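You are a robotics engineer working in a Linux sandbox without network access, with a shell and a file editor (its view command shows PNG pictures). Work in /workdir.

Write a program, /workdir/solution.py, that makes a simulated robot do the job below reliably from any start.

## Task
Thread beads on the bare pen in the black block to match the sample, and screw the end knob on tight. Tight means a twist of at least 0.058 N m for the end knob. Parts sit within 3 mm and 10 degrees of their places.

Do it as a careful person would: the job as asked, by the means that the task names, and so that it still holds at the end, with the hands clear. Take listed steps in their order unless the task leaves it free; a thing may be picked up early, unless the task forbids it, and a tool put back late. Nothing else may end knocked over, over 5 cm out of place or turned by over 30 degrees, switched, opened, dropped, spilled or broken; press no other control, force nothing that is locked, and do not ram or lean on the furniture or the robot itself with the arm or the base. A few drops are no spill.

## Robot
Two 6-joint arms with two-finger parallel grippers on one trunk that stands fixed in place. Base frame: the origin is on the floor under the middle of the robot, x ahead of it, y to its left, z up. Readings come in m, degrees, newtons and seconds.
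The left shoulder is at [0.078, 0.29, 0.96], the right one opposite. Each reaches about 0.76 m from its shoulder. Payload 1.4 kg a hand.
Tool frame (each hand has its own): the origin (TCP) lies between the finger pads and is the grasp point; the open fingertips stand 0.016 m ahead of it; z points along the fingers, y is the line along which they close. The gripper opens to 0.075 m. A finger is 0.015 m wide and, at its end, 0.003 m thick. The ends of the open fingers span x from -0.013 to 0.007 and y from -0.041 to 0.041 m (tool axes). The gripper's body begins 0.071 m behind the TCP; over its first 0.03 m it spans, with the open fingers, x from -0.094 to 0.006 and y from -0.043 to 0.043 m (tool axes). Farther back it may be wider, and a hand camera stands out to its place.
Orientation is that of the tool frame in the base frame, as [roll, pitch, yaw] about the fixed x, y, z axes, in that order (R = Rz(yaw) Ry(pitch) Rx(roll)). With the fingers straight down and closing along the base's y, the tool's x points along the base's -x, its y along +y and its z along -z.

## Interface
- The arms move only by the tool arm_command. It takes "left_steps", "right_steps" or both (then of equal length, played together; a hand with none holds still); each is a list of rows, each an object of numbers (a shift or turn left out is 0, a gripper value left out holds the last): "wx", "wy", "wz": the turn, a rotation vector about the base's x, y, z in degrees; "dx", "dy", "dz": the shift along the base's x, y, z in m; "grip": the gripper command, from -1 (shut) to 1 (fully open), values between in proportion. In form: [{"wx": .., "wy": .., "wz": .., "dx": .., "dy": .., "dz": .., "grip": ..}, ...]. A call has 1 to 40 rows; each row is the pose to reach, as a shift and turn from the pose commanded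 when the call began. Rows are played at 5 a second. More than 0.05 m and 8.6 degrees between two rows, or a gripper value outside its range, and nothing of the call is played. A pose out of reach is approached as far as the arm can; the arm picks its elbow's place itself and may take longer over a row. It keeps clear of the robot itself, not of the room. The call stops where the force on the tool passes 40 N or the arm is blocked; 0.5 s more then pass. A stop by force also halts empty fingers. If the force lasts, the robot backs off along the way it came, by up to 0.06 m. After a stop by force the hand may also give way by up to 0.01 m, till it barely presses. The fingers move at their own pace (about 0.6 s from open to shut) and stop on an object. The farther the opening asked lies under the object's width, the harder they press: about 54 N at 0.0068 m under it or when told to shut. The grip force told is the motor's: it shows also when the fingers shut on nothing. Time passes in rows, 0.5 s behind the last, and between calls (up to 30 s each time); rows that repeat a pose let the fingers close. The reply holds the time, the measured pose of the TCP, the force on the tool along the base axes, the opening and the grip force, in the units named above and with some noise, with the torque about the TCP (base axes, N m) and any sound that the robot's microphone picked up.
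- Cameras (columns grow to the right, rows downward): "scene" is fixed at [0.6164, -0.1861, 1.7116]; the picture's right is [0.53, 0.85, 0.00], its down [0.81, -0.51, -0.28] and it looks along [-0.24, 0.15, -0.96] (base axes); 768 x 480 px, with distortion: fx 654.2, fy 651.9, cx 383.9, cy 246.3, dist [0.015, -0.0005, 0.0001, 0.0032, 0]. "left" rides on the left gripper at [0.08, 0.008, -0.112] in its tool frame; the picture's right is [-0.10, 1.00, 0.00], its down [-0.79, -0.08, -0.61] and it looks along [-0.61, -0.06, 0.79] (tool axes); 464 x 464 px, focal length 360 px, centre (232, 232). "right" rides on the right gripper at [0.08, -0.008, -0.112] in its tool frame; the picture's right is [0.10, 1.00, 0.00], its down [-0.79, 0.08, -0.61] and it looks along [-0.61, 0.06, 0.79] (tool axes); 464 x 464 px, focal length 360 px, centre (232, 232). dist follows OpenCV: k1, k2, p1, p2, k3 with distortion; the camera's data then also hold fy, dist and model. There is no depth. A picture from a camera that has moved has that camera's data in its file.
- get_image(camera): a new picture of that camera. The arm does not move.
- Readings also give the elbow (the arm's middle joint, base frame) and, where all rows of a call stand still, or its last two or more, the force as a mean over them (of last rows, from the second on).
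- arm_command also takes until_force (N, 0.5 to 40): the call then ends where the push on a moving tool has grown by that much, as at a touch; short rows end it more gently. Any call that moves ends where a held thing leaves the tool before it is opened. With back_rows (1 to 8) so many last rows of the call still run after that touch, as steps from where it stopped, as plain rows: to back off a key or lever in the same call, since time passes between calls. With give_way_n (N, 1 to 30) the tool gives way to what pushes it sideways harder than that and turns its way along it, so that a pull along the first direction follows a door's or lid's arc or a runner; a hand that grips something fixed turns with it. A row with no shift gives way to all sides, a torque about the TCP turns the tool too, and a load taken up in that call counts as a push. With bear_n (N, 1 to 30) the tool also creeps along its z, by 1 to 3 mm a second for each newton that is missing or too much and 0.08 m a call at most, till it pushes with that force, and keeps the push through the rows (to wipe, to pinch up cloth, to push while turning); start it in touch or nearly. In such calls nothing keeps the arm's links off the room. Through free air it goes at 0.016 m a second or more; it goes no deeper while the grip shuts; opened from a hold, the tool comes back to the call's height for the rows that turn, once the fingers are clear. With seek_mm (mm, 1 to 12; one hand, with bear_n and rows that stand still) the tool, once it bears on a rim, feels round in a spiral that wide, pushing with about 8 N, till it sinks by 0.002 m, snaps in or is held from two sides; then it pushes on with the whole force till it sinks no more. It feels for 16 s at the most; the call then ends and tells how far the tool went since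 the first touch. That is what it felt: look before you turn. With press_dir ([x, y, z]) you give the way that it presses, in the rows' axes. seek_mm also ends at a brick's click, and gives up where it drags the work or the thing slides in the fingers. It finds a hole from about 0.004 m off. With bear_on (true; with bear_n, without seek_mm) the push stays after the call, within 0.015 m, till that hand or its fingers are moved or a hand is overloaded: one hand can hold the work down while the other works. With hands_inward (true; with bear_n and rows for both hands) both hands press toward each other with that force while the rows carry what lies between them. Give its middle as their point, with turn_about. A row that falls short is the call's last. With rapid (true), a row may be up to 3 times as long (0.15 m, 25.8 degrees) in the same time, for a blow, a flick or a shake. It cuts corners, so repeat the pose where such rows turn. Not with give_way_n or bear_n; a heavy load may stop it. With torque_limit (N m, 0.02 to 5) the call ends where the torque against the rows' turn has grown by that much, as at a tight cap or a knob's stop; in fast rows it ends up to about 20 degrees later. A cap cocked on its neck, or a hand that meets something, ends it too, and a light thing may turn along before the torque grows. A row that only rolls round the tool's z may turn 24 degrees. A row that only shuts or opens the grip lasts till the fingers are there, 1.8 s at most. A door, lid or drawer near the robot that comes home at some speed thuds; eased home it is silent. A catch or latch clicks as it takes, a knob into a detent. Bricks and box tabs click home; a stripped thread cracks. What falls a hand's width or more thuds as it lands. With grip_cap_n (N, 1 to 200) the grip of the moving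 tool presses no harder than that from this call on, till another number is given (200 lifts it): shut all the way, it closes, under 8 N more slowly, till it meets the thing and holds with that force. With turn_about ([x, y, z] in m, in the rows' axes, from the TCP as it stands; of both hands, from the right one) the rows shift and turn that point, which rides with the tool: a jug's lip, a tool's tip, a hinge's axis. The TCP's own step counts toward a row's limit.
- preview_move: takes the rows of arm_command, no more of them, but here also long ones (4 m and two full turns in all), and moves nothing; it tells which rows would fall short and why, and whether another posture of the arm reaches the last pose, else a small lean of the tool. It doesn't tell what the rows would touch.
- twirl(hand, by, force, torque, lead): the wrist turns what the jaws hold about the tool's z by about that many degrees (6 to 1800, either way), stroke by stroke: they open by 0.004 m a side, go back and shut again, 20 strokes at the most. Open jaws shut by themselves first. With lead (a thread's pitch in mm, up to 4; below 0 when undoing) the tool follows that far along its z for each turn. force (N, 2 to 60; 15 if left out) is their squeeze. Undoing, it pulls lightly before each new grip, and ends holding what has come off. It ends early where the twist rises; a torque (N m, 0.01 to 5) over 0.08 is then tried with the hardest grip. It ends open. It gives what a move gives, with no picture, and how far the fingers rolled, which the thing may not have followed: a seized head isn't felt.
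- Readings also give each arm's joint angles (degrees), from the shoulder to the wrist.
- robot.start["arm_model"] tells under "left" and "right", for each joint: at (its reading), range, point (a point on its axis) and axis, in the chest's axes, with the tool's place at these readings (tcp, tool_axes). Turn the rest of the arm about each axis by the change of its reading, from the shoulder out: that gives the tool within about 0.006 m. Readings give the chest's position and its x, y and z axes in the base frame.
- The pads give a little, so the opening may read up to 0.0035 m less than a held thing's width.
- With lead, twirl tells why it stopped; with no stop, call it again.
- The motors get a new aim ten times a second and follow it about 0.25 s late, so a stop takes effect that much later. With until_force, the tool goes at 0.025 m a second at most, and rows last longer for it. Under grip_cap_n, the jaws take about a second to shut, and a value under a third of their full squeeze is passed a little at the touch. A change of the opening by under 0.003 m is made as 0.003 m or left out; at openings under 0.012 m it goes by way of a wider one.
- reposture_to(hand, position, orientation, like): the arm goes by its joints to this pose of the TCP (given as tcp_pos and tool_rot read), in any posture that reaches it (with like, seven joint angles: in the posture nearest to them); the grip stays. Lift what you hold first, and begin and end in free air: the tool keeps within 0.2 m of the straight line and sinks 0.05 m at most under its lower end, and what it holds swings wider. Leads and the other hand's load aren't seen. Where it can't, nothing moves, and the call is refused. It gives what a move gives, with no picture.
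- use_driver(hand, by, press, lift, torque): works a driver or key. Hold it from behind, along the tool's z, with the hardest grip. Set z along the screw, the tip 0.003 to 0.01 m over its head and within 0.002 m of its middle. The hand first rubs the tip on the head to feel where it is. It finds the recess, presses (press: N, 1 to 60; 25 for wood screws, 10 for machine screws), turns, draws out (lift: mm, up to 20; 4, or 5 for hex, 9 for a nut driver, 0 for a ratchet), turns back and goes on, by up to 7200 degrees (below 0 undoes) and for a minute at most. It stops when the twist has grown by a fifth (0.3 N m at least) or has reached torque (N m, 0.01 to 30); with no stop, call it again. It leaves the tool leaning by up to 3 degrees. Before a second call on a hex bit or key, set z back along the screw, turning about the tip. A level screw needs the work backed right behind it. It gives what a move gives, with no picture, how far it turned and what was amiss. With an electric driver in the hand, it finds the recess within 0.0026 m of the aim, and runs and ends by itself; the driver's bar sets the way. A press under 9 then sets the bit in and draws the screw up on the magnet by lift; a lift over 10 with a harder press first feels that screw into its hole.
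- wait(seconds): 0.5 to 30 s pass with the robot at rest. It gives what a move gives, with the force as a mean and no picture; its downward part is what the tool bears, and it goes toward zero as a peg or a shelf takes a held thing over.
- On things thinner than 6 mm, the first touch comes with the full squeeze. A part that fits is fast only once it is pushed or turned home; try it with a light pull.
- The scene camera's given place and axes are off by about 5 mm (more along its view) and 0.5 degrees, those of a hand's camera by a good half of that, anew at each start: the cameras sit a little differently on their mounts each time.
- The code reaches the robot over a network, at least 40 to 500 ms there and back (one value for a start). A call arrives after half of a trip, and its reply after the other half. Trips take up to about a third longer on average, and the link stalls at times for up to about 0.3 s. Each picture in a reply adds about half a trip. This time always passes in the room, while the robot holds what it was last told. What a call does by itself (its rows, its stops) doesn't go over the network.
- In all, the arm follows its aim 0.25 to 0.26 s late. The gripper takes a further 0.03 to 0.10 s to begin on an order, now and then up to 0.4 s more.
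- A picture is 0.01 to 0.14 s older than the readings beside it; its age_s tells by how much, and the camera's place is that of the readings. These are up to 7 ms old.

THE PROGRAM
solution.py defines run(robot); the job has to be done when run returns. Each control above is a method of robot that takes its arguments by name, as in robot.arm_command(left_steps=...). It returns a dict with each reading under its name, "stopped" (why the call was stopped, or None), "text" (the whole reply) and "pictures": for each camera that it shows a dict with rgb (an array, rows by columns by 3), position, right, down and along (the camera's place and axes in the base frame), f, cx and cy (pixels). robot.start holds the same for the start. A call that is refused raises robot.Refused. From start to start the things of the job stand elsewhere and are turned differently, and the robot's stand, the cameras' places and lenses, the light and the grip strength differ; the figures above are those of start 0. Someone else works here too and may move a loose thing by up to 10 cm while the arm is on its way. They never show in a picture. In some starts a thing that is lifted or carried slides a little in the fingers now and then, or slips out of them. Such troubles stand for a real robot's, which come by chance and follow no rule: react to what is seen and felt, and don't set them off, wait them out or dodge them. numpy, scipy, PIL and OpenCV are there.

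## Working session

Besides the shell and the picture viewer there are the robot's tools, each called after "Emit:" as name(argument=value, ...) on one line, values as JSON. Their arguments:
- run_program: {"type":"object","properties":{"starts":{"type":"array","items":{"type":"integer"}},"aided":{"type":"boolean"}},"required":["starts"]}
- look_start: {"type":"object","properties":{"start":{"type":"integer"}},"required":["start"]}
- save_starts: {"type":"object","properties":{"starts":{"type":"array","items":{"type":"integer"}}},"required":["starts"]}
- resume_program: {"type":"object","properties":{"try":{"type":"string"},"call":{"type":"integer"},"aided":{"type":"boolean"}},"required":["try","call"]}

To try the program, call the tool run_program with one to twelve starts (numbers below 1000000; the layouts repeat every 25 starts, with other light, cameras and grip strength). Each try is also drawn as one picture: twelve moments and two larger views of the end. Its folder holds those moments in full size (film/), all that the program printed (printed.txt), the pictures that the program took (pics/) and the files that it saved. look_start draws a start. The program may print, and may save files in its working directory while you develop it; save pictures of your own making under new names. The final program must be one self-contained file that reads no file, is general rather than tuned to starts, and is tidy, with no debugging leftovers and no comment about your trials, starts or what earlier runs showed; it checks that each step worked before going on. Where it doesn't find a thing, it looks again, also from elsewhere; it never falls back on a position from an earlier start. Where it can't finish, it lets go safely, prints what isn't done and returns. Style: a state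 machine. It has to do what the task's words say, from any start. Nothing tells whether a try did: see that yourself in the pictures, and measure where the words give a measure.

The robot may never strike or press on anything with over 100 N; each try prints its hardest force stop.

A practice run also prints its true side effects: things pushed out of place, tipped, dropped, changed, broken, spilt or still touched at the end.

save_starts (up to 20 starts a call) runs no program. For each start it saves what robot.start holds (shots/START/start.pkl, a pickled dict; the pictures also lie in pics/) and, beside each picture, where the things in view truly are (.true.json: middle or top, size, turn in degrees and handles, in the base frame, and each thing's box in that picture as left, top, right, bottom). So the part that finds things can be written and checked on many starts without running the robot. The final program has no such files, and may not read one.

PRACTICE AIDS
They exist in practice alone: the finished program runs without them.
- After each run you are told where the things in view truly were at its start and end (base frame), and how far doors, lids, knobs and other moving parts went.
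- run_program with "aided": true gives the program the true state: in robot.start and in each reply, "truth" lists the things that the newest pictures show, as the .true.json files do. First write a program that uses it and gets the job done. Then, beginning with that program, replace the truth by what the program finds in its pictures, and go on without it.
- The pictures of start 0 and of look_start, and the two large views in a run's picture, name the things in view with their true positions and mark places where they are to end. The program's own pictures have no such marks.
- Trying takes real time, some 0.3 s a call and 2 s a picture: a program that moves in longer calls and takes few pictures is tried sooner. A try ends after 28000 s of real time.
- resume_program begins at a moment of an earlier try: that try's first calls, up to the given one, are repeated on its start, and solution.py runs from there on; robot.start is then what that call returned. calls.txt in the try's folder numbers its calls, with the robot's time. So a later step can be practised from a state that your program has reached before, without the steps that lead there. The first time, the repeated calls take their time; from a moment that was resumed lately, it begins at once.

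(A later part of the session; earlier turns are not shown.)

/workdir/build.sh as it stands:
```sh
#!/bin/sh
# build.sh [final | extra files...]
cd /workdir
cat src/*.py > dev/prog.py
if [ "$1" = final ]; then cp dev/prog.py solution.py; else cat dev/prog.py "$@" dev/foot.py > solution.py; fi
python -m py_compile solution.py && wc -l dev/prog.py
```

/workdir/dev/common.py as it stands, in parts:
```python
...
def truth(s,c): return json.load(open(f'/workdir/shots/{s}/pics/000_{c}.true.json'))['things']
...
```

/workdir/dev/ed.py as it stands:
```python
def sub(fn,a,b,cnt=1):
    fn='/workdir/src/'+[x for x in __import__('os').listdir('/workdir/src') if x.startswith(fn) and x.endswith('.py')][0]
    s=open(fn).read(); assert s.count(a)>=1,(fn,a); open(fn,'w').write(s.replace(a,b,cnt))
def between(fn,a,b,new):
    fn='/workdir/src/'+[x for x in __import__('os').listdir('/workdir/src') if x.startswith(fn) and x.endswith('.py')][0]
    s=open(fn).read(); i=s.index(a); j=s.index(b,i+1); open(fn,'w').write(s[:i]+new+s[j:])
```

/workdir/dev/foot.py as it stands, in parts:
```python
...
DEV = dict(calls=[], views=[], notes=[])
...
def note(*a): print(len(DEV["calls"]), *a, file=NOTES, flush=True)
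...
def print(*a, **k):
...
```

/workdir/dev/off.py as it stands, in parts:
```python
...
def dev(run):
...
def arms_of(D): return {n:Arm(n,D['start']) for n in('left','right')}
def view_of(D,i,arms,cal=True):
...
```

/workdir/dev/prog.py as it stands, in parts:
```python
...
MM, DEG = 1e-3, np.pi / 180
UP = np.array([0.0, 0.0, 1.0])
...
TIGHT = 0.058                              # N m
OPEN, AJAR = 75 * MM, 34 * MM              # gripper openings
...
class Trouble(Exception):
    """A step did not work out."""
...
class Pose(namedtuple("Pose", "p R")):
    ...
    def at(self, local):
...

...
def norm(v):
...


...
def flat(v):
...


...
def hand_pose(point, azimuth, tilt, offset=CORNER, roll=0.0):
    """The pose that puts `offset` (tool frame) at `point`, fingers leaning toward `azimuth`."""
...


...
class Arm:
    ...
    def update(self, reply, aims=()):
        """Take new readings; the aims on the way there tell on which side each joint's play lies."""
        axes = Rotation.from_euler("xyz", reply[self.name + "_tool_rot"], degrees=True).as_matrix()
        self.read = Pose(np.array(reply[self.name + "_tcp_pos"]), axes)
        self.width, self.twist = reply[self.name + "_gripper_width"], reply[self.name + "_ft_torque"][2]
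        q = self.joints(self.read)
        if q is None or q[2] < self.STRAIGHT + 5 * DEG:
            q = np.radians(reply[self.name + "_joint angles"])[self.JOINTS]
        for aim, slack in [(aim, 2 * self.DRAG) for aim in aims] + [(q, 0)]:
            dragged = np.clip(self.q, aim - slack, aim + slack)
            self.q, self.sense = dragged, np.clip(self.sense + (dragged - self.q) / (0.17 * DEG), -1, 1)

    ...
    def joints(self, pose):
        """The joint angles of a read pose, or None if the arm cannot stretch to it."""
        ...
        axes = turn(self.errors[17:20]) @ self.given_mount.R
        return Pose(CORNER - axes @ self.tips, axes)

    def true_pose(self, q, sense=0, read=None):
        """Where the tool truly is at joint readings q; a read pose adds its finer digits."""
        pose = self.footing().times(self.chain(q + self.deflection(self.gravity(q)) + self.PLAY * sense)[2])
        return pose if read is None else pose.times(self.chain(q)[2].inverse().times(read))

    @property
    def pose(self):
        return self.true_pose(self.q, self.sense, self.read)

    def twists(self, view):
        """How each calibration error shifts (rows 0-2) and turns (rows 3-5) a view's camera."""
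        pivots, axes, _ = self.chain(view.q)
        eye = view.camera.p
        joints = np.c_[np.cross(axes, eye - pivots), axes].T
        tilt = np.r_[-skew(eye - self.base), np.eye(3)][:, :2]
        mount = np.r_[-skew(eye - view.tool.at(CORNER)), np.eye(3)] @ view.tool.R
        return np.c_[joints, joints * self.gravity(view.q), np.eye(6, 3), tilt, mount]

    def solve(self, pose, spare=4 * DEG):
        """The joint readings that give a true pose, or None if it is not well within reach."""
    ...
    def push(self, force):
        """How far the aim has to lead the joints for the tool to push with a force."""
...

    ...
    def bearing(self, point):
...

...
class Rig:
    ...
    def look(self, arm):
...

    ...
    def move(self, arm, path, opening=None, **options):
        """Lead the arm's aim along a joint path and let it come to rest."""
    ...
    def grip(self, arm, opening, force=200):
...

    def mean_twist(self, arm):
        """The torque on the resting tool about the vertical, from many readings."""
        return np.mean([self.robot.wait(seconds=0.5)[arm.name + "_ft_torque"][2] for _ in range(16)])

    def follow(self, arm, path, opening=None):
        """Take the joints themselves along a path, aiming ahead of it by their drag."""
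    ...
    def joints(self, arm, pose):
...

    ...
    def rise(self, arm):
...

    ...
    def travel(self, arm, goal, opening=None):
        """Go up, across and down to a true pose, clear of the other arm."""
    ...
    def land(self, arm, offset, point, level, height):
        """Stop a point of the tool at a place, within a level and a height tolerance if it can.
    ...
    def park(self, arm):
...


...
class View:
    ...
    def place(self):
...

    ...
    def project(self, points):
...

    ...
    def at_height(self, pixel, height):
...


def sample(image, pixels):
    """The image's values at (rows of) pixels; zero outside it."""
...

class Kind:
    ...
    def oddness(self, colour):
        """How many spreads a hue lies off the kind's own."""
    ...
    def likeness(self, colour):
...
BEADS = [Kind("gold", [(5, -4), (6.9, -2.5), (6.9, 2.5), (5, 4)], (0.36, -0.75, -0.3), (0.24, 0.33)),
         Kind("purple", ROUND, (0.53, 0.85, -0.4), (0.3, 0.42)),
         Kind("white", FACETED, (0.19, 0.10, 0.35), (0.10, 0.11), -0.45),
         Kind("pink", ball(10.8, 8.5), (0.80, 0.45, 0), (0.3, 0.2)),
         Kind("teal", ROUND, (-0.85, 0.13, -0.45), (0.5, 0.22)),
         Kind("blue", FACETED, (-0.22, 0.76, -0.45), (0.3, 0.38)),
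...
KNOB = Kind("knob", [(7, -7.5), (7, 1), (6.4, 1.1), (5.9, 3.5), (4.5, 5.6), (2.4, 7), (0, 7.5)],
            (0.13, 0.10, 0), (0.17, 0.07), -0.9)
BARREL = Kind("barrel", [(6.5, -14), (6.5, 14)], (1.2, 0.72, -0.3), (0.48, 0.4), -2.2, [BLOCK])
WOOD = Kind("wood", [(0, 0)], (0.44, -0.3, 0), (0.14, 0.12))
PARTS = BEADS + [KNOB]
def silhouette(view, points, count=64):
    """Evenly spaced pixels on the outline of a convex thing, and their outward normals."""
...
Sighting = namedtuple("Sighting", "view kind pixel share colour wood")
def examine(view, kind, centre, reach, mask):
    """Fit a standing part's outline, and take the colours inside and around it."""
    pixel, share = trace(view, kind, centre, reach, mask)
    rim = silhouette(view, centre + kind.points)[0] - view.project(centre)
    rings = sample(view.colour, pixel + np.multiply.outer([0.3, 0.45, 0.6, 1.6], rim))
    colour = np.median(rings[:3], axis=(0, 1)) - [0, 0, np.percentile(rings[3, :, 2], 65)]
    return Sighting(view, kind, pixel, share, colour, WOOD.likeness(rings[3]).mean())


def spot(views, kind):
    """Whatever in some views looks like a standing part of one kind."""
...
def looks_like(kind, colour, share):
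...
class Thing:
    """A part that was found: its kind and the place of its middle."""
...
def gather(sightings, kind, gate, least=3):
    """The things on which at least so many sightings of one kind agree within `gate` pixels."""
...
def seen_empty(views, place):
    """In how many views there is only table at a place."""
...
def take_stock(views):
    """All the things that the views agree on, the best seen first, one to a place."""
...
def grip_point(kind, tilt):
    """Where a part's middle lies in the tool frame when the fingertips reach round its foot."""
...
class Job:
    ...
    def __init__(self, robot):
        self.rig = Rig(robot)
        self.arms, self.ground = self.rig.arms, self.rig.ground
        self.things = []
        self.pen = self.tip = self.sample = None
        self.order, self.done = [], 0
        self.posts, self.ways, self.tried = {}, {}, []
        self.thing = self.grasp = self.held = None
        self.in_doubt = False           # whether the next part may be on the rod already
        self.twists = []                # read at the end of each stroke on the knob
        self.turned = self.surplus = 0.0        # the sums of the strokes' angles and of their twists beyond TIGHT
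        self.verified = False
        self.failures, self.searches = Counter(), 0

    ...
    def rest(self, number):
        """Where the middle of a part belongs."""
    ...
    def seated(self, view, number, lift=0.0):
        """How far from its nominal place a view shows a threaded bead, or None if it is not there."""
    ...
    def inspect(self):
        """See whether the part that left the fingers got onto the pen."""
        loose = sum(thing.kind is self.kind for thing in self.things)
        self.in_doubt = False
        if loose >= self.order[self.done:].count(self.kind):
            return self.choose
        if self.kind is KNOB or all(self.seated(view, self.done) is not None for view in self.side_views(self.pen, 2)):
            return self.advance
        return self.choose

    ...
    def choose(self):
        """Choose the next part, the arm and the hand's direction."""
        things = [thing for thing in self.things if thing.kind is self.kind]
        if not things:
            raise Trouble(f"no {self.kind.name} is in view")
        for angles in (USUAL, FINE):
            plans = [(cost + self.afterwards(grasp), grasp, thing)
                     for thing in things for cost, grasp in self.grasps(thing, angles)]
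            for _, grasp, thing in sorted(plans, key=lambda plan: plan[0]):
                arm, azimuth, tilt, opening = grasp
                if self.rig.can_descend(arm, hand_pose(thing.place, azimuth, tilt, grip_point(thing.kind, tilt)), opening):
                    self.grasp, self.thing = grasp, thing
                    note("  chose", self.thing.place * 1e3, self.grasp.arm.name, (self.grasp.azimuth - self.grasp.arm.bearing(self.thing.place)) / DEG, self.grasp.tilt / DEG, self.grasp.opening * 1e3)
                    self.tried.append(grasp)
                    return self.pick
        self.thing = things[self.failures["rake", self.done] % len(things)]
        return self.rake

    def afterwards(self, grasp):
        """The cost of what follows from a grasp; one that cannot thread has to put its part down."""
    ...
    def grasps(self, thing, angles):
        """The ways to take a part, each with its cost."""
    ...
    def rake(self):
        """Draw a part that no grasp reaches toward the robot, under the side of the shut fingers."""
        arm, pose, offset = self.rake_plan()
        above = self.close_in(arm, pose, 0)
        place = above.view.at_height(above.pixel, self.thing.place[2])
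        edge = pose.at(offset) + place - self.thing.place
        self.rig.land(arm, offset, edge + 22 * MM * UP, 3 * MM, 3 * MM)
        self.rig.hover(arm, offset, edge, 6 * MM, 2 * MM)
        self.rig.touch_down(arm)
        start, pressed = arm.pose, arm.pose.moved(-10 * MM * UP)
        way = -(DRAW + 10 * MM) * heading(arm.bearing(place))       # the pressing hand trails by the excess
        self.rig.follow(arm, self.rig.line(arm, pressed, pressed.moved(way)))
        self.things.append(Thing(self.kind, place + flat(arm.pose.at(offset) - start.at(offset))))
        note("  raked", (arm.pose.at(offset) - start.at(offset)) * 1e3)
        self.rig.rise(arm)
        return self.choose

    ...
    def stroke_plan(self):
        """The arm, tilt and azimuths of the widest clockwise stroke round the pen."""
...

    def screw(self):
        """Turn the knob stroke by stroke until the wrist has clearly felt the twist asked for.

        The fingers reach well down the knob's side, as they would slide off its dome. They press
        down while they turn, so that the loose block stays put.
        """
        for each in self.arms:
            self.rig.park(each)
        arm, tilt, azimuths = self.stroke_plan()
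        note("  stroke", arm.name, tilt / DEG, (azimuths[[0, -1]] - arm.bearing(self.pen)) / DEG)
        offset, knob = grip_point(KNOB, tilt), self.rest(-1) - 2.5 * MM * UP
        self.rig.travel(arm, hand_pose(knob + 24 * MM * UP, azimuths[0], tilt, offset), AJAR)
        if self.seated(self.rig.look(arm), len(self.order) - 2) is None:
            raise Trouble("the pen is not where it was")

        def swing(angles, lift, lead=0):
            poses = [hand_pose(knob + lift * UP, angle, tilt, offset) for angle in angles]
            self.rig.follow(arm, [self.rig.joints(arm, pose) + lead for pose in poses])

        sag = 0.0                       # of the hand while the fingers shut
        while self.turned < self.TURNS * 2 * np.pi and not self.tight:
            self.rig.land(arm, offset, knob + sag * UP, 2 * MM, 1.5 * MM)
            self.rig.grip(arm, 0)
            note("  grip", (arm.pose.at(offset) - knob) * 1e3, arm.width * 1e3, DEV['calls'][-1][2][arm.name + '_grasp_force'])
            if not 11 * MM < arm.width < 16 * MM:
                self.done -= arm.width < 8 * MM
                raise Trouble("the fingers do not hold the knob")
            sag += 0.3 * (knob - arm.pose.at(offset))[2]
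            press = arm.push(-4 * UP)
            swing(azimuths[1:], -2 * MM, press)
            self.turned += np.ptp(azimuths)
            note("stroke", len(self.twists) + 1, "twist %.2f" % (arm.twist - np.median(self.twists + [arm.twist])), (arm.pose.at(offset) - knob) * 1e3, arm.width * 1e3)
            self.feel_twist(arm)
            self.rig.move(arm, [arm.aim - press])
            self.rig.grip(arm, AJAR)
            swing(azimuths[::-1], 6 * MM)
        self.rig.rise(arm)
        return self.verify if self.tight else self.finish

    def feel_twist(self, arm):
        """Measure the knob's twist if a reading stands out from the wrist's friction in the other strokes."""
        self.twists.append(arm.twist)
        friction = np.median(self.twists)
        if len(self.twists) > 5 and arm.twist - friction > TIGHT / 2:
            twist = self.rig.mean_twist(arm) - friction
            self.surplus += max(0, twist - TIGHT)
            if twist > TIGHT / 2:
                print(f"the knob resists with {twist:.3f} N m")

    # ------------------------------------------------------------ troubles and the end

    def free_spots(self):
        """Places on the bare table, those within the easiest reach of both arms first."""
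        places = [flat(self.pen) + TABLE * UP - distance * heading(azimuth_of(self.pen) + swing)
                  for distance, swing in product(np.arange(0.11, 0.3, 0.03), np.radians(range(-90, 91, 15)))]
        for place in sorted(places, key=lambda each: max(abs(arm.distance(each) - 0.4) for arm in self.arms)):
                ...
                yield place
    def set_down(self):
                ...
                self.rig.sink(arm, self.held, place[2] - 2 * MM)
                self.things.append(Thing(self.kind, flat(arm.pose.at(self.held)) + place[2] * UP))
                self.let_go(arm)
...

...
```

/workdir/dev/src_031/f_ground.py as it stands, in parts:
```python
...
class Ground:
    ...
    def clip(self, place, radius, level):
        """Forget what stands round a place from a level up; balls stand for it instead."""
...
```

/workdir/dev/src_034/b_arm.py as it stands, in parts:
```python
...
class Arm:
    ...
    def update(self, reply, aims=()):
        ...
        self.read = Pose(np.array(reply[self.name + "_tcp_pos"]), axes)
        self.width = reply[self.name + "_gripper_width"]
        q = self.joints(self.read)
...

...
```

```bash
cd /workdir && grep -E "^[0-9]+ (stroke|  grip)" runs/039_start185/notes.txt | cut -d' ' -f2- | paste - - | cut -c1-110 | tail -14; for r in 040 041 042; do echo $r; grep -E "^[0-9] " runs/${r}_start135/printed.txt | sed -E 's/\{.*pen block.: \(\[[^]]*\], ([-0-9.]+).*/ block \1/' | cut -c1-170; done
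```

```text
  grip [ 0.3 -0.8 -1.3] 13.2 13.8	stroke 30 twist 0.02 [-1.7 -1.1 -1.7]
  grip [ 1.  -0.5 -1.1] 13.2 13.5	stroke 31 twist 0.02 [-1.3 -2.6 -1.4]
  grip [ 0.4 -0.5 -0.7] 13.2 13.5	stroke 32 twist 0.06 [-0.6 -2.  -0.7]
  grip [-0.1  0.5 -0.8] 13.2 13.8	stroke 33 twist 0.04 [-0.9 -0.5 -1.5]
  grip [-0.4  0.7 -1.1] 13.2 13.6	stroke 34 twist 0.15 [ 0.5 -1.1 -0.8]
  grip [ 0.5  0.6 -0.7] 13.2 12.3	stroke 35 twist 0.17 [-1.  -0.1 -1.6]
  grip [ 0.   0.5 -3.3] 13.2 11.2	stroke 36 twist 0.02 [-1.1 -0.5 -2.7]
  grip [-0.1 -0.2 -0.1] 13.0 12.9	stroke 37 twist 0.24 [-0.5 -1.  -0.6]
  grip [-0.6  0.7 -1.9] 13.0 13.4	stroke 38 twist 0.20 [-1.5 -0.3 -2.1]
  grip [-0.6  0.1 -2.7] 13.2 14.4	stroke 39 twist 0.00 [-1.2 -1.1 -2.7]
  grip [-0.3  0.7  0.1] 13.2 14.1	stroke 40 twist 0.16 [-1.  -1.2 -0.6]
  grip [ 0.2 -0.8 -0.7] 13.2 11.1	stroke 41 twist 0.20 [-1.  -1.2 -1.6]
  grip [ 0.6  0.2 -0.7] 13.2 13.8	stroke 42 twist 0.13 [-1.2 -1.7 -1.1]
  grip [-0.7 -0.2 -1.1] 13.2 13.9	stroke 43 twist 0.17 [-0.5 -0.2 -1.1]
040
3 [ 0.46 -0.35  0.14 -0.01  0.    0.02] [72.55 52.77 45.21  2.01  2.21  1.8 ]
0 [ 0.04  0.4  -0.07] [-0.69 -1.61 -0.29] [-7.    2.25 -0.11 -0.02 -0.07  0.07] tz 0.068 -68.0 -91.0  block -91.0
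1 [-0.55  0.49 -3.94] [-1.62 -0.45 -3.97] [-6.81  2.19 -0.06  0.   -0.07  0.07] tz 0.073 -135.0 -91.0  block -91.0
2 [-0.1  -0.17 -2.83] [-1.07 -0.7  -3.04] [-4.21  1.01  0.18  0.01 -0.02  0.14] tz 0.141 169.0 -91.0  block -91.0
3 [ 0.89 -0.38 -0.38] [-0.37 -2.14 -0.71] [-6.62  1.59  0.07 -0.01 -0.06  0.15] tz 0.147 152.0 -91.0  block -91.0
4 [ 0.26 -0.98  0.2 ] [-0.36 -0.98 -0.36] [-7.03  1.98 -0.13  0.02 -0.09  0.16] tz 0.156 136.0 -91.0  block -92.0
5 [-0.54 -0.26 -3.26] [-1.11 -0.39 -3.55] [-6.57  1.83 -0.12 -0.02 -0.07  0.19] tz 0.190 123.0 -92.0  block -92.0
6 [ 1.04  0.54 -1.93] [-0.88 -0.96 -2.29] [-6.73  1.92  0.07  0.01 -0.07  0.17] tz 0.175 106.0 -92.0  block -94.0
7 [-0.41 -0.35 -1.65] [-2.26 -0.02 -2.24] [-7.05  1.93 -0.06  0.01 -0.06  0.19] tz 0.188 99.0 -94.0  block -100.0
041
042
0 [-0.12  0.84 -2.57] [-0.96 -1.92 -4.82] [-6.32  2.17  2.18  0.01 -0.03  0.07] tz 0.068 -68.0 -91.0  block -91.0
1 [ 1.11 -0.42  0.46] [-0.2  -1.97 -1.37] [-3.72  1.28  3.84  0.06  0.03  0.1 ] tz 0.097 -133.0 -91.0  block -91.0
2 [-0.   -0.15 -2.91] [-0.98 -0.69 -4.53] [-7.15  2.41  2.16  0.04 -0.06  0.12] tz 0.116 165.0 -91.0  block -91.0
3 [-0.49  0.32 -1.65] [-0.9  -0.97 -3.57] [-6.23  1.87  2.46  0.08 -0.03  0.15] tz 0.148 147.0 -91.0  block -91.0
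4 [-0.33 -0.37  0.43] [-0.11 -2.4  -1.6 ] [-5.74  1.32  2.73  0.05 -0.02  0.16] tz 0.164 131.0 -91.0  block -91.0
5 [ 0.86  0.63 -5.54] [-0.94 -1.72 -6.88] [-6.21  2.01  1.48  0.03 -0.07  0.08] tz 0.080 66.0 -92.0  block -92.0
6 [ 0.2  -0.8  -2.87] [-0.79 -2.66 -4.75] [-6.83  2.07  2.22  0.04 -0.1   0.21] tz 0.212 48.0 -92.0  block -93.0
7 [-0.9   0.29 -4.2 ] [-1.03 -1.22 -6.59] [-5.81  2.24  2.07  0.02 -0.01  0.08] tz 0.083 -3.0 -93.0  block -93.0
8 [-0.71 -0.04 -2.82] [-0.49 -2.86 -4.93] [-7.04  1.72  1.88  0.03 -0.1   0.23] tz 0.233 -21.0 -93.0  block -93.0
9 [ 0.68  0.32 -4.6 ] [-0.51 -1.2  -6.44] [-6.77  2.51  1.52  0.03 -0.06  0.07] tz 0.075 -76.0 -94.0  block -94.0
```

```bash
cd /workdir/dev && cat > e20.py <<'E'
from ed import *
between('g', '    def screw(self):', '    # ------------------------------------------------------------ troubles and the end', '''    def screw(self):
        """Turn the knob stroke by stroke until the wrist has clearly felt the twist asked for.

        A stroke begins with a light grip that slips on the seated knob. Only its last degrees are
        made with the full grip, pressing down so that the loose block stays put. The strokes are
        short once the knob resists, and the fingers reach lower if they have slid off its dome.
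        """
        for each in self.arms:
            self.rig.park(each)
        arm, tilt, azimuths = self.stroke_plan()
        note("  stroke", arm.name, tilt / DEG, (azimuths[[0, -1]] - arm.bearing(self.pen)) / DEG)
        offset = grip_point(KNOB, tilt)
        knob = self.rest(-1) - 0.5 * MM * self.failures["screw", self.done] * UP
        self.rig.travel(arm, hand_pose(knob + 20 * MM * UP, azimuths[0], tilt, offset), AJAR)
        if self.seated(self.rig.look(arm), len(self.order) - 2) is None:
            raise Trouble("the pen is not where it was")

        def swing(angles, lift, lead=0):
            poses = [hand_pose(knob + lift * UP, angle, tilt, offset) for angle in angles]
            self.rig.follow(arm, [self.rig.joints(arm, pose) + lead for pose in poses])

        stroke, sag = azimuths, 0.0     # the hand sags while the fingers shut
        while self.turned < self.TURNS * 2 * np.pi and not self.tight:
            self.rig.land(arm, offset, knob + sag * UP, 2 * MM, 1.2 * MM)
            self.rig.grip(arm, 0, 14)
            note("  grip", (arm.pose.at(offset) - knob) * 1e3, arm.width * 1e3, DEV['calls'][-1][2][arm.name + '_grasp_force'])
            if not 11 * MM < arm.width < 16 * MM:
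                self.done -= arm.width < 8 * MM
                raise Trouble("the fingers do not hold the knob")
            sag += 0.3 * (knob - arm.pose.at(offset))[2]
            swing(stroke[1:-3], -3 * MM)
            self.rig.grip(arm, 0)
            press = arm.push(-3 * UP)
            swing(stroke[-3:], -2 * MM, press)
            self.turned += np.ptp(stroke)
            stroke = azimuths[-5:] if self.resists(arm) else azimuths
            note("stroke", len(self.twists), "twist %.3f" % (self.twists[-1] - np.median(self.twists)), (arm.pose.at(offset) - knob) * 1e3, arm.width * 1e3)
            self.rig.move(arm, [arm.aim - press])
            self.rig.grip(arm, AJAR)
            swing(stroke[::-1], 6 * MM)
        self.rig.rise(arm)
        return self.verify if self.tight else self.finish

    def resists(self, arm):
        """Whether the twist stands out from the wrist's friction in the other strokes; if so, measure it well."""
        self.twists.append(self.rig.mean_twist(arm, 3))
        friction = np.median(self.twists)
        if len(self.twists) < 6 or self.twists[-1] - friction < TIGHT / 2:
            return False
        twist = self.rig.mean_twist(arm, 16) - friction
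        self.surplus += max(0, twist - TIGHT)
        print(f"the knob's twist is {twist:.3f} N m")
        return twist > TIGHT / 2

''')
sub('c', '''    def mean_twist(self, arm):
        """The torque on the resting tool about the vertical, from many readings."""
        return np.mean([self.robot.wait(seconds=0.5)[arm.name + "_ft_torque"][2] for _ in range(16)])''',
'''    def mean_twist(self, arm, count):
        """The torque on the resting tool about the vertical, as the mean of some readings."""
        return np.mean([self.robot.wait(seconds=0.5)[arm.name + "_ft_torque"][2] for _ in range(count)])''')
sub('b', '''self.width, self.twist = reply[self.name + "_gripper_width"], reply[self.name + "_ft_torque"][2]''', '''self.width = reply[self.name + "_gripper_width"]''')
E
python3 e20.py; grep -n "\.twist\b" ../src/*.py; cd ..; grep -E "^[0-9]+ (##|  chose)" runs/045_start239/notes.txt | sed -n 12,24p | cut -c1-100; grep -E "^[0-9]+ (##|  chose)" runs/045_start202/notes.txt | sed -n 13,18p | cut -c1-100;  grep -E "^[0-9]+ (##|  chose)" runs/045_start232/notes.txt | sed -n 11,18p | cut -c1-100; ./build.sh
```

```text
213   chose [288.7 -88.  744. ] left 0.0 35.0 34.800000000000004
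239 ## the gold is on the rod
239 ## choose: no knob is in view
266 ## choose: no knob is in view
295 ## choose: no knob is in view
322 ## choose: no knob is in view
352   chose [451.7 -68.  747.5] right 29.999999999999996 35.0 35.0
389 ## the knob is on the rod
647 ## the knob resists with 0.059 N m
670 ## the knob resists with 0.111 N m
683 ## done: the beads match the sample and the knob is tight
683 ## calls 683 views 131 real 1035 cpu 38 rss 306 (-1, -1) (-1, -1)
243 ## the gold is on the rod
243 ## choose: no knob is in view
270 ## choose: no knob is in view
297   chose [432.6  36.3 747.5] left 0.0 35.0 35.0
336 ## the knob is on the rod
636 ## the knob resists with 0.029 N m
225 ## the teal is on the rod
225   chose [561.8  97.  754. ] left 0.0 40.0 34.800000000000004
228 ## pick: the gold is no longer where it was
254 ## choose: no gold is in view
280   chose [653.1 -29.5 744. ] right 0.0 45.0 34.800000000000004
324 ## align: the gold did not go onto the rod
367 ## the gold is on the rod
367   chose [ 327.7 -116.9  747.5] right 0.0 35.0 35.0
1655 dev/prog.py
```

```bash
cd /workdir/dev && cat > w58.py <<'E'
from off import *
prog.note = lambda *a: None
run, name = sys.argv[1], sys.argv[2]
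D = dev(run); A = arms_of(D); ims = []
for n, a in A.items():
    v = [v for v in D['views'] if v['arm'] == n][-1]; a.errors, a.tips = v['errors'], v['tips']
kind = [k for k in PARTS if k.name == name][0]
for i, v in enumerate(D['views']):
    if not ('survey' in v['tag'] or 'search' in v['tag']) or i >= int(sys.argv[3]): continue
    A[v['arm']].table_colour = v['table']; V = view_of(D, i, A, 0)
    T = [t for t in V.truth if name in t['name'] and t['centre'][2] < 0.77 and 'box' in t]
    if not T and i == 0: print(V.truth[0].keys())
    P = [np.array(t['centre']) for t in V.truth if name in t['name'] and t['centre'][2] < 0.77]
    for p in P:
        p = p + [0.0045, 0, 0]; px = V.project(p); S = [s for s in spot([V], kind) if norm(s.pixel - px) < 14]
        print(i, v['tag'][-2][:6], p * 1e3, px, [(round(s.share, 2), s.colour, round(float(kind.oddness(s.colour)), 2)) for s in S])
        x, y = np.clip(px.astype(int), 20, 443); c = V.rgb[y - 20:y + 20, x - 20:x + 20]
        ims.append(cv2.putText(cv2.resize(c, (120, 120), interpolation=cv2.INTER_CUBIC), str(i), (2, 12), 0, 0.45, (255, 0, 0)))
ims = ims[:48]; ims += [ims[0] * 0] * (-len(ims) % 12)
cv2.imwrite('o50.png', cv2.cvtColor(np.vstack([np.hstack(ims[i:i + 12]) for i in range(0, len(ims), 12)]), cv2.COLOR_RGB2BGR))
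E
python3 w58.py 045_start239 knob 26
```

```text
dict_keys(['name', 'centre', 'size', 'yaw', 'tilt', 'foot_top_z'])
0 run [467.5 -68.  748. ] [292.54 229.03] [(np.float64(1.0), array([0.16, 0.12, 0.29]), 0.31)]
1 run [467.5 -68.  748. ] [146.9  236.31] []
2 run [467.5 -68.  748. ] [-66.36 175.56] []
3 run [467.5 -68.  748. ] [ 93.02 158.64] [(np.float64(0.7), array([0.16, 0.09, 0.17]), 0.23)]
4 run [467.5 -68.  748. ] [244.88 182.08] [(np.float64(0.7), array([0.16, 0.07, 0.09]), 0.45)]
5 run [467.5 -68.  748. ] [425.87 154.29] [(np.float64(0.72), array([0.17, 0.05, 0.06]), 0.77)]
6 survey [467.5 -68.  748. ] [ 69.48 269.11] [(np.float64(0.58), array([ 0.18,  0.07, -0.01]), 0.48)]
7 survey [467.5 -68.  748. ] [ 98.08 233.22] []
8 survey [467.5 -68.  748. ] [ 60.51 144.3 ] []
9 survey [467.5 -68.  748. ] [195.69 270.48] [(np.float64(0.89), array([0.18, 0.13, 0.42]), 0.45)]
10 survey [467.5 -68.  748. ] [213.17 174.85] []
11 survey [467.5 -68.  748. ] [121.29  50.86] []
12 survey [467.5 -68.  748. ] [224.83 207.53] [(np.float64(0.77), array([0.17, 0.11, 0.32]), 0.25)]
13 survey [467.5 -68.  748. ] [275.73  58.55] []
14 survey [467.5 -68.  748. ] [370.71 119.1 ] [(np.float64(0.69), array([0.18, 0.11, 0.3 ]), 0.37)]
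15 survey [467.5 -68.  748. ] [245.77 162.81] [(np.float64(0.83), array([0.15, 0.12, 0.34]), 0.35)]
16 survey [467.5 -68.  748. ] [299.99 222.69] [(np.float64(0.75), array([0.17, 0.08, 0.16]), 0.32)]
17 survey [467.5 -68.  748. ] [323.5  174.61] [(np.float64(0.66), array([0.18, 0.07, 0.25]), 0.54)]
18 survey [467.5 -68.  748. ] [328.36  33.37] []
19 survey [467.5 -68.  748. ] [160.31 216.65] [(np.float64(0.8), array([0.17, 0.08, 0.03]), 0.37)]
20 survey [467.5 -68.  748. ] [205.81  89.92] []
21 survey [467.5 -68.  748. ] [174.46 -56.08] []
22 survey [467.5 -68.  748. ] [140.58 126.79] [(np.float64(0.77), array([0.17, 0.08, 0.12]), 0.34)]
23 survey [467.5 -68.  748. ] [-17.53 -18.33] []
24 survey [467.5 -68.  748. ] [-42.52 -74.85] []
25 survey [467.5 -68.  748. ] [91.08 94.79] [(np.float64(0.7), array([0.16, 0.11, 0.32]), 0.22)]
```

View /workdir/dev/o50.png

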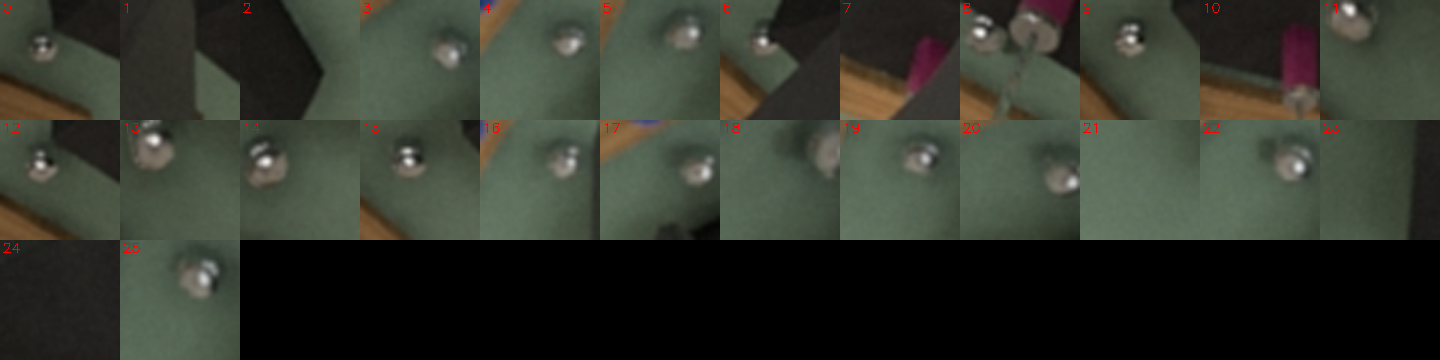

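```bash
cd /workdir/dev && cat > w59.py <<'E'
from off import *
from multiprocessing import Pool
prog.note = lambda *a: None
WHITE = BEADS[2]
prog.looks_like = lambda *a: True
def feats(s):
    view, kind = s.view, s.kind; centre = view.at_height(s.pixel, kind.levels[0])
    rim = silhouette(view, centre + kind.points)[0] - view.project(centre)
    rings = sample(view.colour, s.pixel + np.multiply.outer([0.15, 0.3, 0.45, 0.6, 0.75, 1.6], rim))[..., 2]
    ref = np.percentile(rings[-1], 65); b = rings[1:4] - ref; w = rings[:5] - ref
    return [np.median(b), np.percentile(w, 15), np.std(w), np.median(rings[1:4]), np.median(rings[4]) - ref, s.share, *s.colour[:2]]
def one(run):
    D = dev(run); A = arms_of(D); out = []
    for n, a in A.items():
        v = [v for v in D['views'] if v['arm'] == n][-1]; a.errors, a.tips = v['errors'], v['tips']
    V = []
    for i, v in enumerate(D['views']):
        if 'survey' not in v['tag']: break
        A[v['arm']].table_colour = v['table']; V.append(view_of(D, i, A, 0))
    T = {t['name']: np.array(t['centre']) for v in V for t in v.truth}
    for kind in (WHITE, KNOB):
        found = gather(spot(V, kind), kind, 3.5 if kind in BEADS else 6)
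        for name in ('white faceted bead', 'end knob'):
            near = [t for t in found if norm(t.place - T[name]) < 0.02]
            if near:
                t = max(near, key=lambda t: len(t.sightings)); F = np.array([feats(s) for s in t.sightings])
                out.append((run, kind.name, name[:3], len(F), np.median(F, 0), F))
    return out
if __name__ == '__main__':
    runs = [f.split('/')[-1] for r in ('036', '037', '039', '043', '045') for f in sorted(glob.glob(f'/workdir/runs/{r}*'))]
    R = sum(Pool(2).map(one, runs), []); pickle.dump(R, open('f59.pkl', 'wb'))
    print('median p15 std abs rim share r b')
    for k in ('white', 'knob'):
        for n in ('whi', 'end'):
            X = np.array([r[4] for r in R if r[1] == k and r[2] == n]); N = [r[3] for r in R if r[1] == k and r[2] == n]
            print('fit as', k, 'true', n, len(X), 'n', np.percentile(N, [0, 50])); print(np.percentile(X, [0, 10, 50, 90, 100], axis=0))
E
time python3 w59.py
```

```text
median p15 std abs rim share r b
fit as white true whi 43 n [ 7. 19.]
[[ 0.24 -0.06  0.08  0.13  0.3   1.    0.16  0.08]
 [ 0.37  0.14  0.12  0.26  0.34  1.    0.18  0.09]
 [ 0.42  0.24  0.16  0.3   0.44  1.    0.19  0.1 ]
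 [ 0.49  0.29  0.2   0.4   0.49  1.    0.2   0.11]
 [ 0.55  0.34  0.29  0.47  0.53  1.    0.2   0.11]]
fit as white true end 43 n [ 3. 10.]
[[-0.2  -0.43  0.1  -0.37 -0.21  0.48  0.04  0.01]
 [-0.1  -0.3   0.14 -0.22 -0.1   0.5   0.09  0.03]
 [ 0.01 -0.17  0.23 -0.11 -0.03  0.57  0.13  0.07]
 [ 0.08 -0.09  0.27 -0.02 -0.01  0.64  0.14  0.09]
 [ 0.23  0.02  0.31  0.08  0.03  0.67  0.17  0.1 ]]
fit as knob true whi 43 n [ 7. 19.]
[[0.33 0.   0.12 0.17 0.3  0.93 0.16 0.08]
 [0.38 0.1  0.15 0.29 0.32 0.95 0.18 0.1 ]
 [0.47 0.15 0.19 0.35 0.4  0.99 0.19 0.1 ]
 [0.51 0.2  0.22 0.43 0.45 1.   0.2  0.11]
 [0.56 0.24 0.32 0.51 0.52 1.   0.2  0.11]]
fit as knob true end 43 n [ 3. 17.]
[[-0.18 -0.44  0.17 -0.31 -0.26  0.56  0.11  0.04]
 [-0.03 -0.32  0.23 -0.22 -0.17  0.57  0.13  0.07]
 [ 0.04 -0.24  0.27 -0.09 -0.12  0.61  0.14  0.08]
 [ 0.1  -0.18  0.3   0.01 -0.08  0.69  0.16  0.09]
 [ 0.23 -0.12  0.33  0.05 -0.02  0.75  0.17  0.1 ]]
real	0m43.731s
user	1m13.243s
sys	0m5.446s
```

```bash
cd /workdir/dev && cat > e21.py <<'E'
from ed import *
sub('d', '''    """Fit a standing part's outline, and take the colours inside and around it."""''', '''    """Fit a standing part's outline; take its hue, and the brightness of its rim against the ground's."""''')
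sub('d', '''np.multiply.outer([0.3, 0.45, 0.6, 1.6], rim))
    colour = np.median(rings[:3], axis=(0, 1)) - [0, 0, np.percentile(rings[3, :, 2], 65)]
    return Sighting(view, kind, pixel, share, colour, WOOD.likeness(rings[3]).mean())''', '''np.multiply.outer([0.3, 0.45, 0.6, 0.75, 1.6], rim))
    colour = np.median(rings[:3], axis=(0, 1))
    colour[2] = np.median(rings[3, :, 2]) - np.percentile(rings[4, :, 2], 65)
    return Sighting(view, kind, pixel, share, colour, WOOD.likeness(rings[4]).mean())''')
sub('d', '(0.19, 0.10, 0.35)', '(0.19, 0.10, 0.4)')
sub('d', '(0.13, 0.10, 0), (0.17', '(0.13, 0.10, -0.1), (0.17')
E
python3 e21.py; cd ..; ./build.sh; cd dev; cat > w60.py <<'E'
from off import *
from multiprocessing import Pool
prog.note = lambda *a: None
def one(run):
    D = dev(run); A = arms_of(D); out = []
    for n, a in A.items():
        v = [v for v in D['views'] if v['arm'] == n][-1]; a.errors, a.tips = v['errors'], v['tips']
    groups = []; last = None
    for i, v in enumerate(D['views']):
        tag = 'survey' if 'survey' in v['tag'] else 'search' if 'search' in v['tag'] else None
        if tag and (tag != last or v['call'] - D['views'][i - 1]['call'] > 8 and tag == 'search'): groups.append([])
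        if tag: groups[-1].append(i)
        last = tag
    for g in groups:
        V = []
        for i in g:
            A[D['views'][i]['arm']].table_colour = D['views'][i]['table']; V.append(view_of(D, i, A, 0))
        T = {(t['name'], tuple(np.round(t['centre'], 2))): np.array(t['centre']) for v in V for t in v.truth if ('bead' in t['name'] or 'knob' in t['name']) and t['centre'][2] < 0.765 and 'case' not in t['name']}
        S = [t for t in take_stock(V) if t.kind in PARTS]
        miss = [(k[0][:6], (p * 1e3).round()) for k, p in T.items() if not any(t.kind.name in k[0] and norm(t.place - p) < 0.02 for t in S) and 'blue' not in k[0] and 'yellow' not in k[0]]
        false = [(t.kind.name, (t.place * 1e3).round(), len(t.sightings)) for t in S if not any(t.kind.name in k[0] and norm(t.place - p) < 0.02 for k, p in T.items()) and t.kind.name not in ('blue', 'yellow') and norm(t.place[:2] - [0.5, 0]) < 0.5]
        out.append((run, g[0], len(g), miss, false))
    return out
if __name__ == '__main__':
    runs = [f.split('/')[-1] for r in sys.argv[1:] for f in sorted(glob.glob(f'/workdir/runs/{r}*'))]
    R = sum(Pool(2).map(one, runs), []); print(len(R))
    for r in R:
        if r[3] or r[4]: print(*r)
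E
time python3 w60.py 039 043 045 | cut -c1-220
```

```text
1656 dev/prog.py
81
039_start131 0 26 [('gold s', array([436., 107., 744.]))] [('gold', array([552., 222., 744.]), 4)]
043_start145 40 10 [('teal r', array([ 327., -165.,  747.]))] []
045_start202 0 26 [('end kn', array([434.,  38., 748.]))] []
045_start202 78 20 [('end kn', array([434.,  38., 748.]))] []
045_start232 0 26 [('gold s', array([652., -31., 744.]))] [('gold', array([562.,  97., 754.]), 6)]
real	2m0.458s
user	3m20.548s
sys	0m19.294s
```

```bash
cd /workdir/dev && sed -i 's/p = p + \[0.0045, 0, 0\]; //' w58.py && python3 w58.py 045_start202 knob 26 | grep -v "\[\]$" | cut -c1-140; cat > w61.py <<'E'
from off import *
prog.note = lambda *a: None
D = dev('045_start202'); A = arms_of(D); V = []
for n, a in A.items():
    v = [v for v in D['views'] if v['arm'] == n][-1]; a.errors, a.tips = v['errors'], v['tips']
for i in range(26):
    A[D['views'][i]['arm']].table_colour = D['views'][i]['table']; V.append(view_of(D, i, A, 0))
p = np.array([.434, .038, .748]); ll = prog.looks_like; prog.looks_like = lambda *a: True
for kind in PARTS:
    for t in gather(spot(V, kind), kind, 3.5 if kind in BEADS else 6):
        if norm(t.place - p) < 0.03:
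            c = np.median([s.colour for s in t.sightings], 0); sh = np.median([s.share for s in t.sightings])
            print(kind.name, t.place * 1e3, len(t.sightings), c, sh, ll(kind, c, sh), kind.oddness(c), seen_empty(V, t.place), [s.view.id for s in t.sightings])
E
python3 w61.py
```

```text
dict_keys(['name', 'centre', 'size', 'yaw', 'tilt', 'foot_top_z'])
0 run [434.  38. 748.] [315.76 172.45] [(np.float64(0.55), array([ 0.04,  0.01, -0.04], dtype=float32), 1.45)]
1 run [434.  38. 748.] [179.08 184.82] [(np.float64(0.56), array([ 0.1 ,  0.  , -0.02], dtype=float32), 1.43)]
3 run [434.  38. 748.] [172.12 171.86] [(np.float64(0.69), array([ 0.1 ,  0.05, -0.12], dtype=float32), 0.74)]
4 run [434.  38. 748.] [322.51 177.3 ] [(np.float64(0.62), array([0.12, 0.04, 0.02], dtype=float32), 0.85)]
6 survey [434.  38. 748.] [175.83 235.06] [(np.float64(0.55), array([ 0.13,  0.02, -0.07], dtype=float32), 1.1)]
7 survey [434.  38. 748.] [157.89 177.57] [(np.float64(0.52), array([ 0.16,  0.02, -0.04], dtype=float32), 1.15)]
8 survey [434.  38. 748.] [154.9   39.68] [(np.float64(0.59), array([ 0.18,  0.06, -0.05], dtype=float32), 0.59)]
10 survey [434.  38. 748.] [274.62  91.81] [(np.float64(0.56), array([ 0.11,  0.04, -0.  ], dtype=float32), 0.88)]
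12 survey [434.  38. 748.] [333.4  130.27] [(np.float64(0.56), array([0.17, 0.08, 0.01], dtype=float32), 0.42)]
15 survey [434.  38. 748.] [375.99  68.5 ] [(np.float64(0.56), array([ 0.18,  0.09, -0.04], dtype=float32), 0.32)]
17 survey [434.  38. 748.] [434.66 203.6 ] [(np.float64(0.55), array([ 0.11,  0.05, -0.21], dtype=float32), 0.68)]
18 survey [434.  38. 748.] [428.81 147.23] [(np.float64(0.47), array([ 0.08,  0.04, -0.18], dtype=float32), 0.91)]
19 survey [434.  38. 748.] [206.84 251.56] [(np.float64(0.58), array([ 0.03,  0.  , -0.25], dtype=float32), 1.53)]
20 survey [434.  38. 748.] [262.27 169.56] [(np.float64(0.58), array([ 0.1 ,  0.03, -0.09], dtype=float32), 1.06)]
21 survey [434.  38. 748.] [372.    20.28] [(np.float64(0.47), array([ 0.17,  0.09, -0.12], dtype=float32), 0.3)]
22 survey [434.  38. 748.] [231.11 185.28] [(np.float64(0.53), array([ 0.07,  0.03, -0.17], dtype=float32), 1.11)]
23 survey [434.  38. 748.] [146.71  66.58] [(np.float64(0.45), array([ 0.15,  0.04, -0.15], dtype=float32), 0.86)]
24 survey [434.  38. 748.] [90.83 76.25] [(np.float64(0.55), array([ 0.15,  0.06, -0.17], dtype=float32), 0.56)]
25 survey [434.  38. 748.] [209.35 135.31] [(np.float64(0.56), array([ 0.07,  0.01, -0.28], dtype=float32), 1.39)]
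white [435.65  39.91 745.  ] 10 [ 0.11  0.04 -0.02] 0.5546875 False 0.9592150076967029 0 [0, 1, 3, 4, 12, 17, 20, 22, 23, 25]
white [431.36  34.83 745.  ] 4 [0.09 0.01 0.  ] 0.5703125 False 1.3011623819033533 11 [6, 7, 10, 19]
knob [433.25  37.03 747.5 ] 19 [ 0.11  0.04 -0.09] 0.5625 False 0.8763648991491293 0 [0, 1, 3, 4, 6, 7, 8, 10, 12, 15, 17, 18, 19, 20, 21, 22, 23, 24, 25]
```

View /workdir/dev/o50.png

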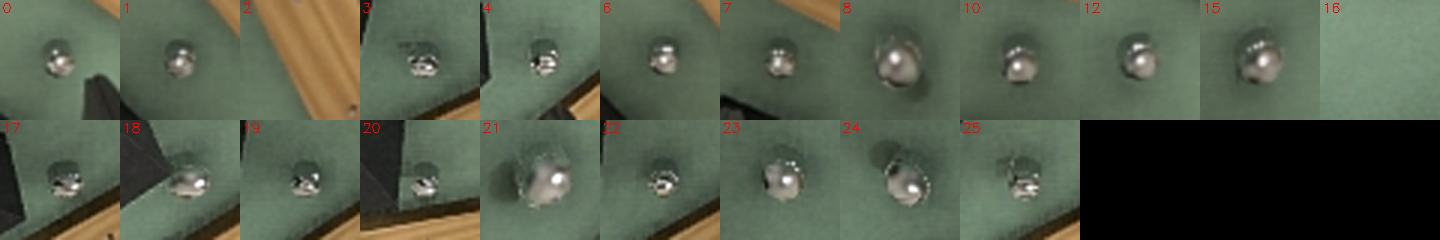

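```bash
cd /workdir && grep -h -A1 -E "chose|rake " runs/03[6-9]*/notes.txt runs/04[35]*/notes.txt | grep "sight.*knob" | sed -E 's/.*\] ([0-9.]+ [0-9.]+) \[.*/\1/' | sort -k2 -n | tr '\n' ';'; echo; grep -c "knob is no longer" runs/03[6-9]*/notes.txt runs/04[35]*/notes.txt | grep -v ":0"
```

```text
0.45 0.09;0.50 0.11;0.48 0.12;0.45 0.13;0.44 0.19;0.44 0.19;0.44 0.20;0.44 0.20;0.47 0.23;0.44 0.27;0.50 0.27;0.48 0.28;0.53 0.28;0.36 0.33;0.39 0.33;0.47 0.33;0.42 0.34;0.39 0.36;0.45 0.36;0.42 0.40;0.47 0.40;0.39 0.41;0.44 0.41;0.36 0.43;0.39 0.44;0.44 0.44;0.39 0.45;0.50 0.60;0.39 0.63;0.44 0.71;0.34 0.79;0.31 0.85;0.36 0.85;0.34 0.86;0.47 0.92;0.36 1.12;
```

```bash
cd /workdir/dev && cat > e22.py <<'E'
from ed import *
between('d', 'def looks_like(', 'class Thing:', '''def looks_like(kind, colour, share):
    nearest = min(PARTS, key=lambda each: norm((colour - each.colour) * [1, 1, 0.5]))
    if kind is KNOB:                    # its side mirrors the table, which spoils its hue and its outline
        return nearest is kind and kind.oddness(colour) < 1.2
    return kind is BARREL or (nearest is kind and kind.oddness(colour) < 0.85 and share > 0.7)


''')
E
python3 e22.py; cd ..; ./build.sh; cd dev; time python3 w60.py 036 037 039 043 045 | cut -c1-220
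```

```text
1658 dev/prog.py
99
036_start160 0 26 [] [('knob', array([798., -14., 748.]), 3)]
036_start185 42 30 [] [('knob', array([803., -59., 747.]), 3)]
039_start131 0 26 [('gold s', array([436., 107., 744.]))] [('gold', array([552., 222., 744.]), 4)]
039_start132 0 26 [] [('knob', array([154.,  93., 747.]), 3)]
039_start138 0 26 [] [('knob', array([836., 113., 748.]), 3)]
043_start145 40 10 [('teal r', array([ 327., -165.,  747.]))] []
045_start232 0 26 [('gold s', array([652., -31., 744.]))] [('gold', array([562.,  97., 754.]), 6)]
real	2m18.867s
user	4m6.258s
sys	0m23.669s
```

```bash
cd /workdir/dev && cat > e23.py <<'E'
from ed import *
sub('g', '''        """Choose the next part, the arm and the hand's direction."""
        things = [thing for thing in self.things if thing.kind is self.kind]
''', '''        """Choose the next part, the arm and the hand's direction; the less well seen spares come last."""
        things = [thing for thing in self.things if thing.kind is self.kind]
''')
sub('g', '''            plans = [(cost + self.afterwards(grasp), grasp, thing)
                     for thing in things for cost, grasp in self.grasps(thing, angles)]''', '''            plans = [(cost + self.afterwards(grasp) + 25 * (rank >= self.needed), grasp, thing)
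                     for rank, thing in enumerate(things) for cost, grasp in self.grasps(thing, angles)]''')
sub('g', '''    @property
    def tight(self):''', '''    @property
    def needed(self):
        """How many parts like the next one are still to be threaded."""
        return self.order[self.done:].count(self.kind)

    @property
    def tight(self):''')
sub('g', 'if loose >= self.order[self.done:].count(self.kind):', 'if loose >= self.needed:')
sub('g', 'self.things.append(Thing(self.kind, place + flat', 'self.things.insert(0, Thing(self.kind, place + flat')
sub('g', 'self.things.append(Thing(self.kind, flat(arm', 'self.things.insert(0, Thing(self.kind, flat(arm')
sub('g', '''        self.things = []
''', '''        self.things = []                # the loose parts, the best seen first
''')
E
python3 e23.py; cd ..; ./build.sh; sed -i 's/resists with (\\S+)/(?:resists with|twist is) (\\S+)/' dev/w57.py dev/w49.py
```

```text
1663 dev/prog.py
```

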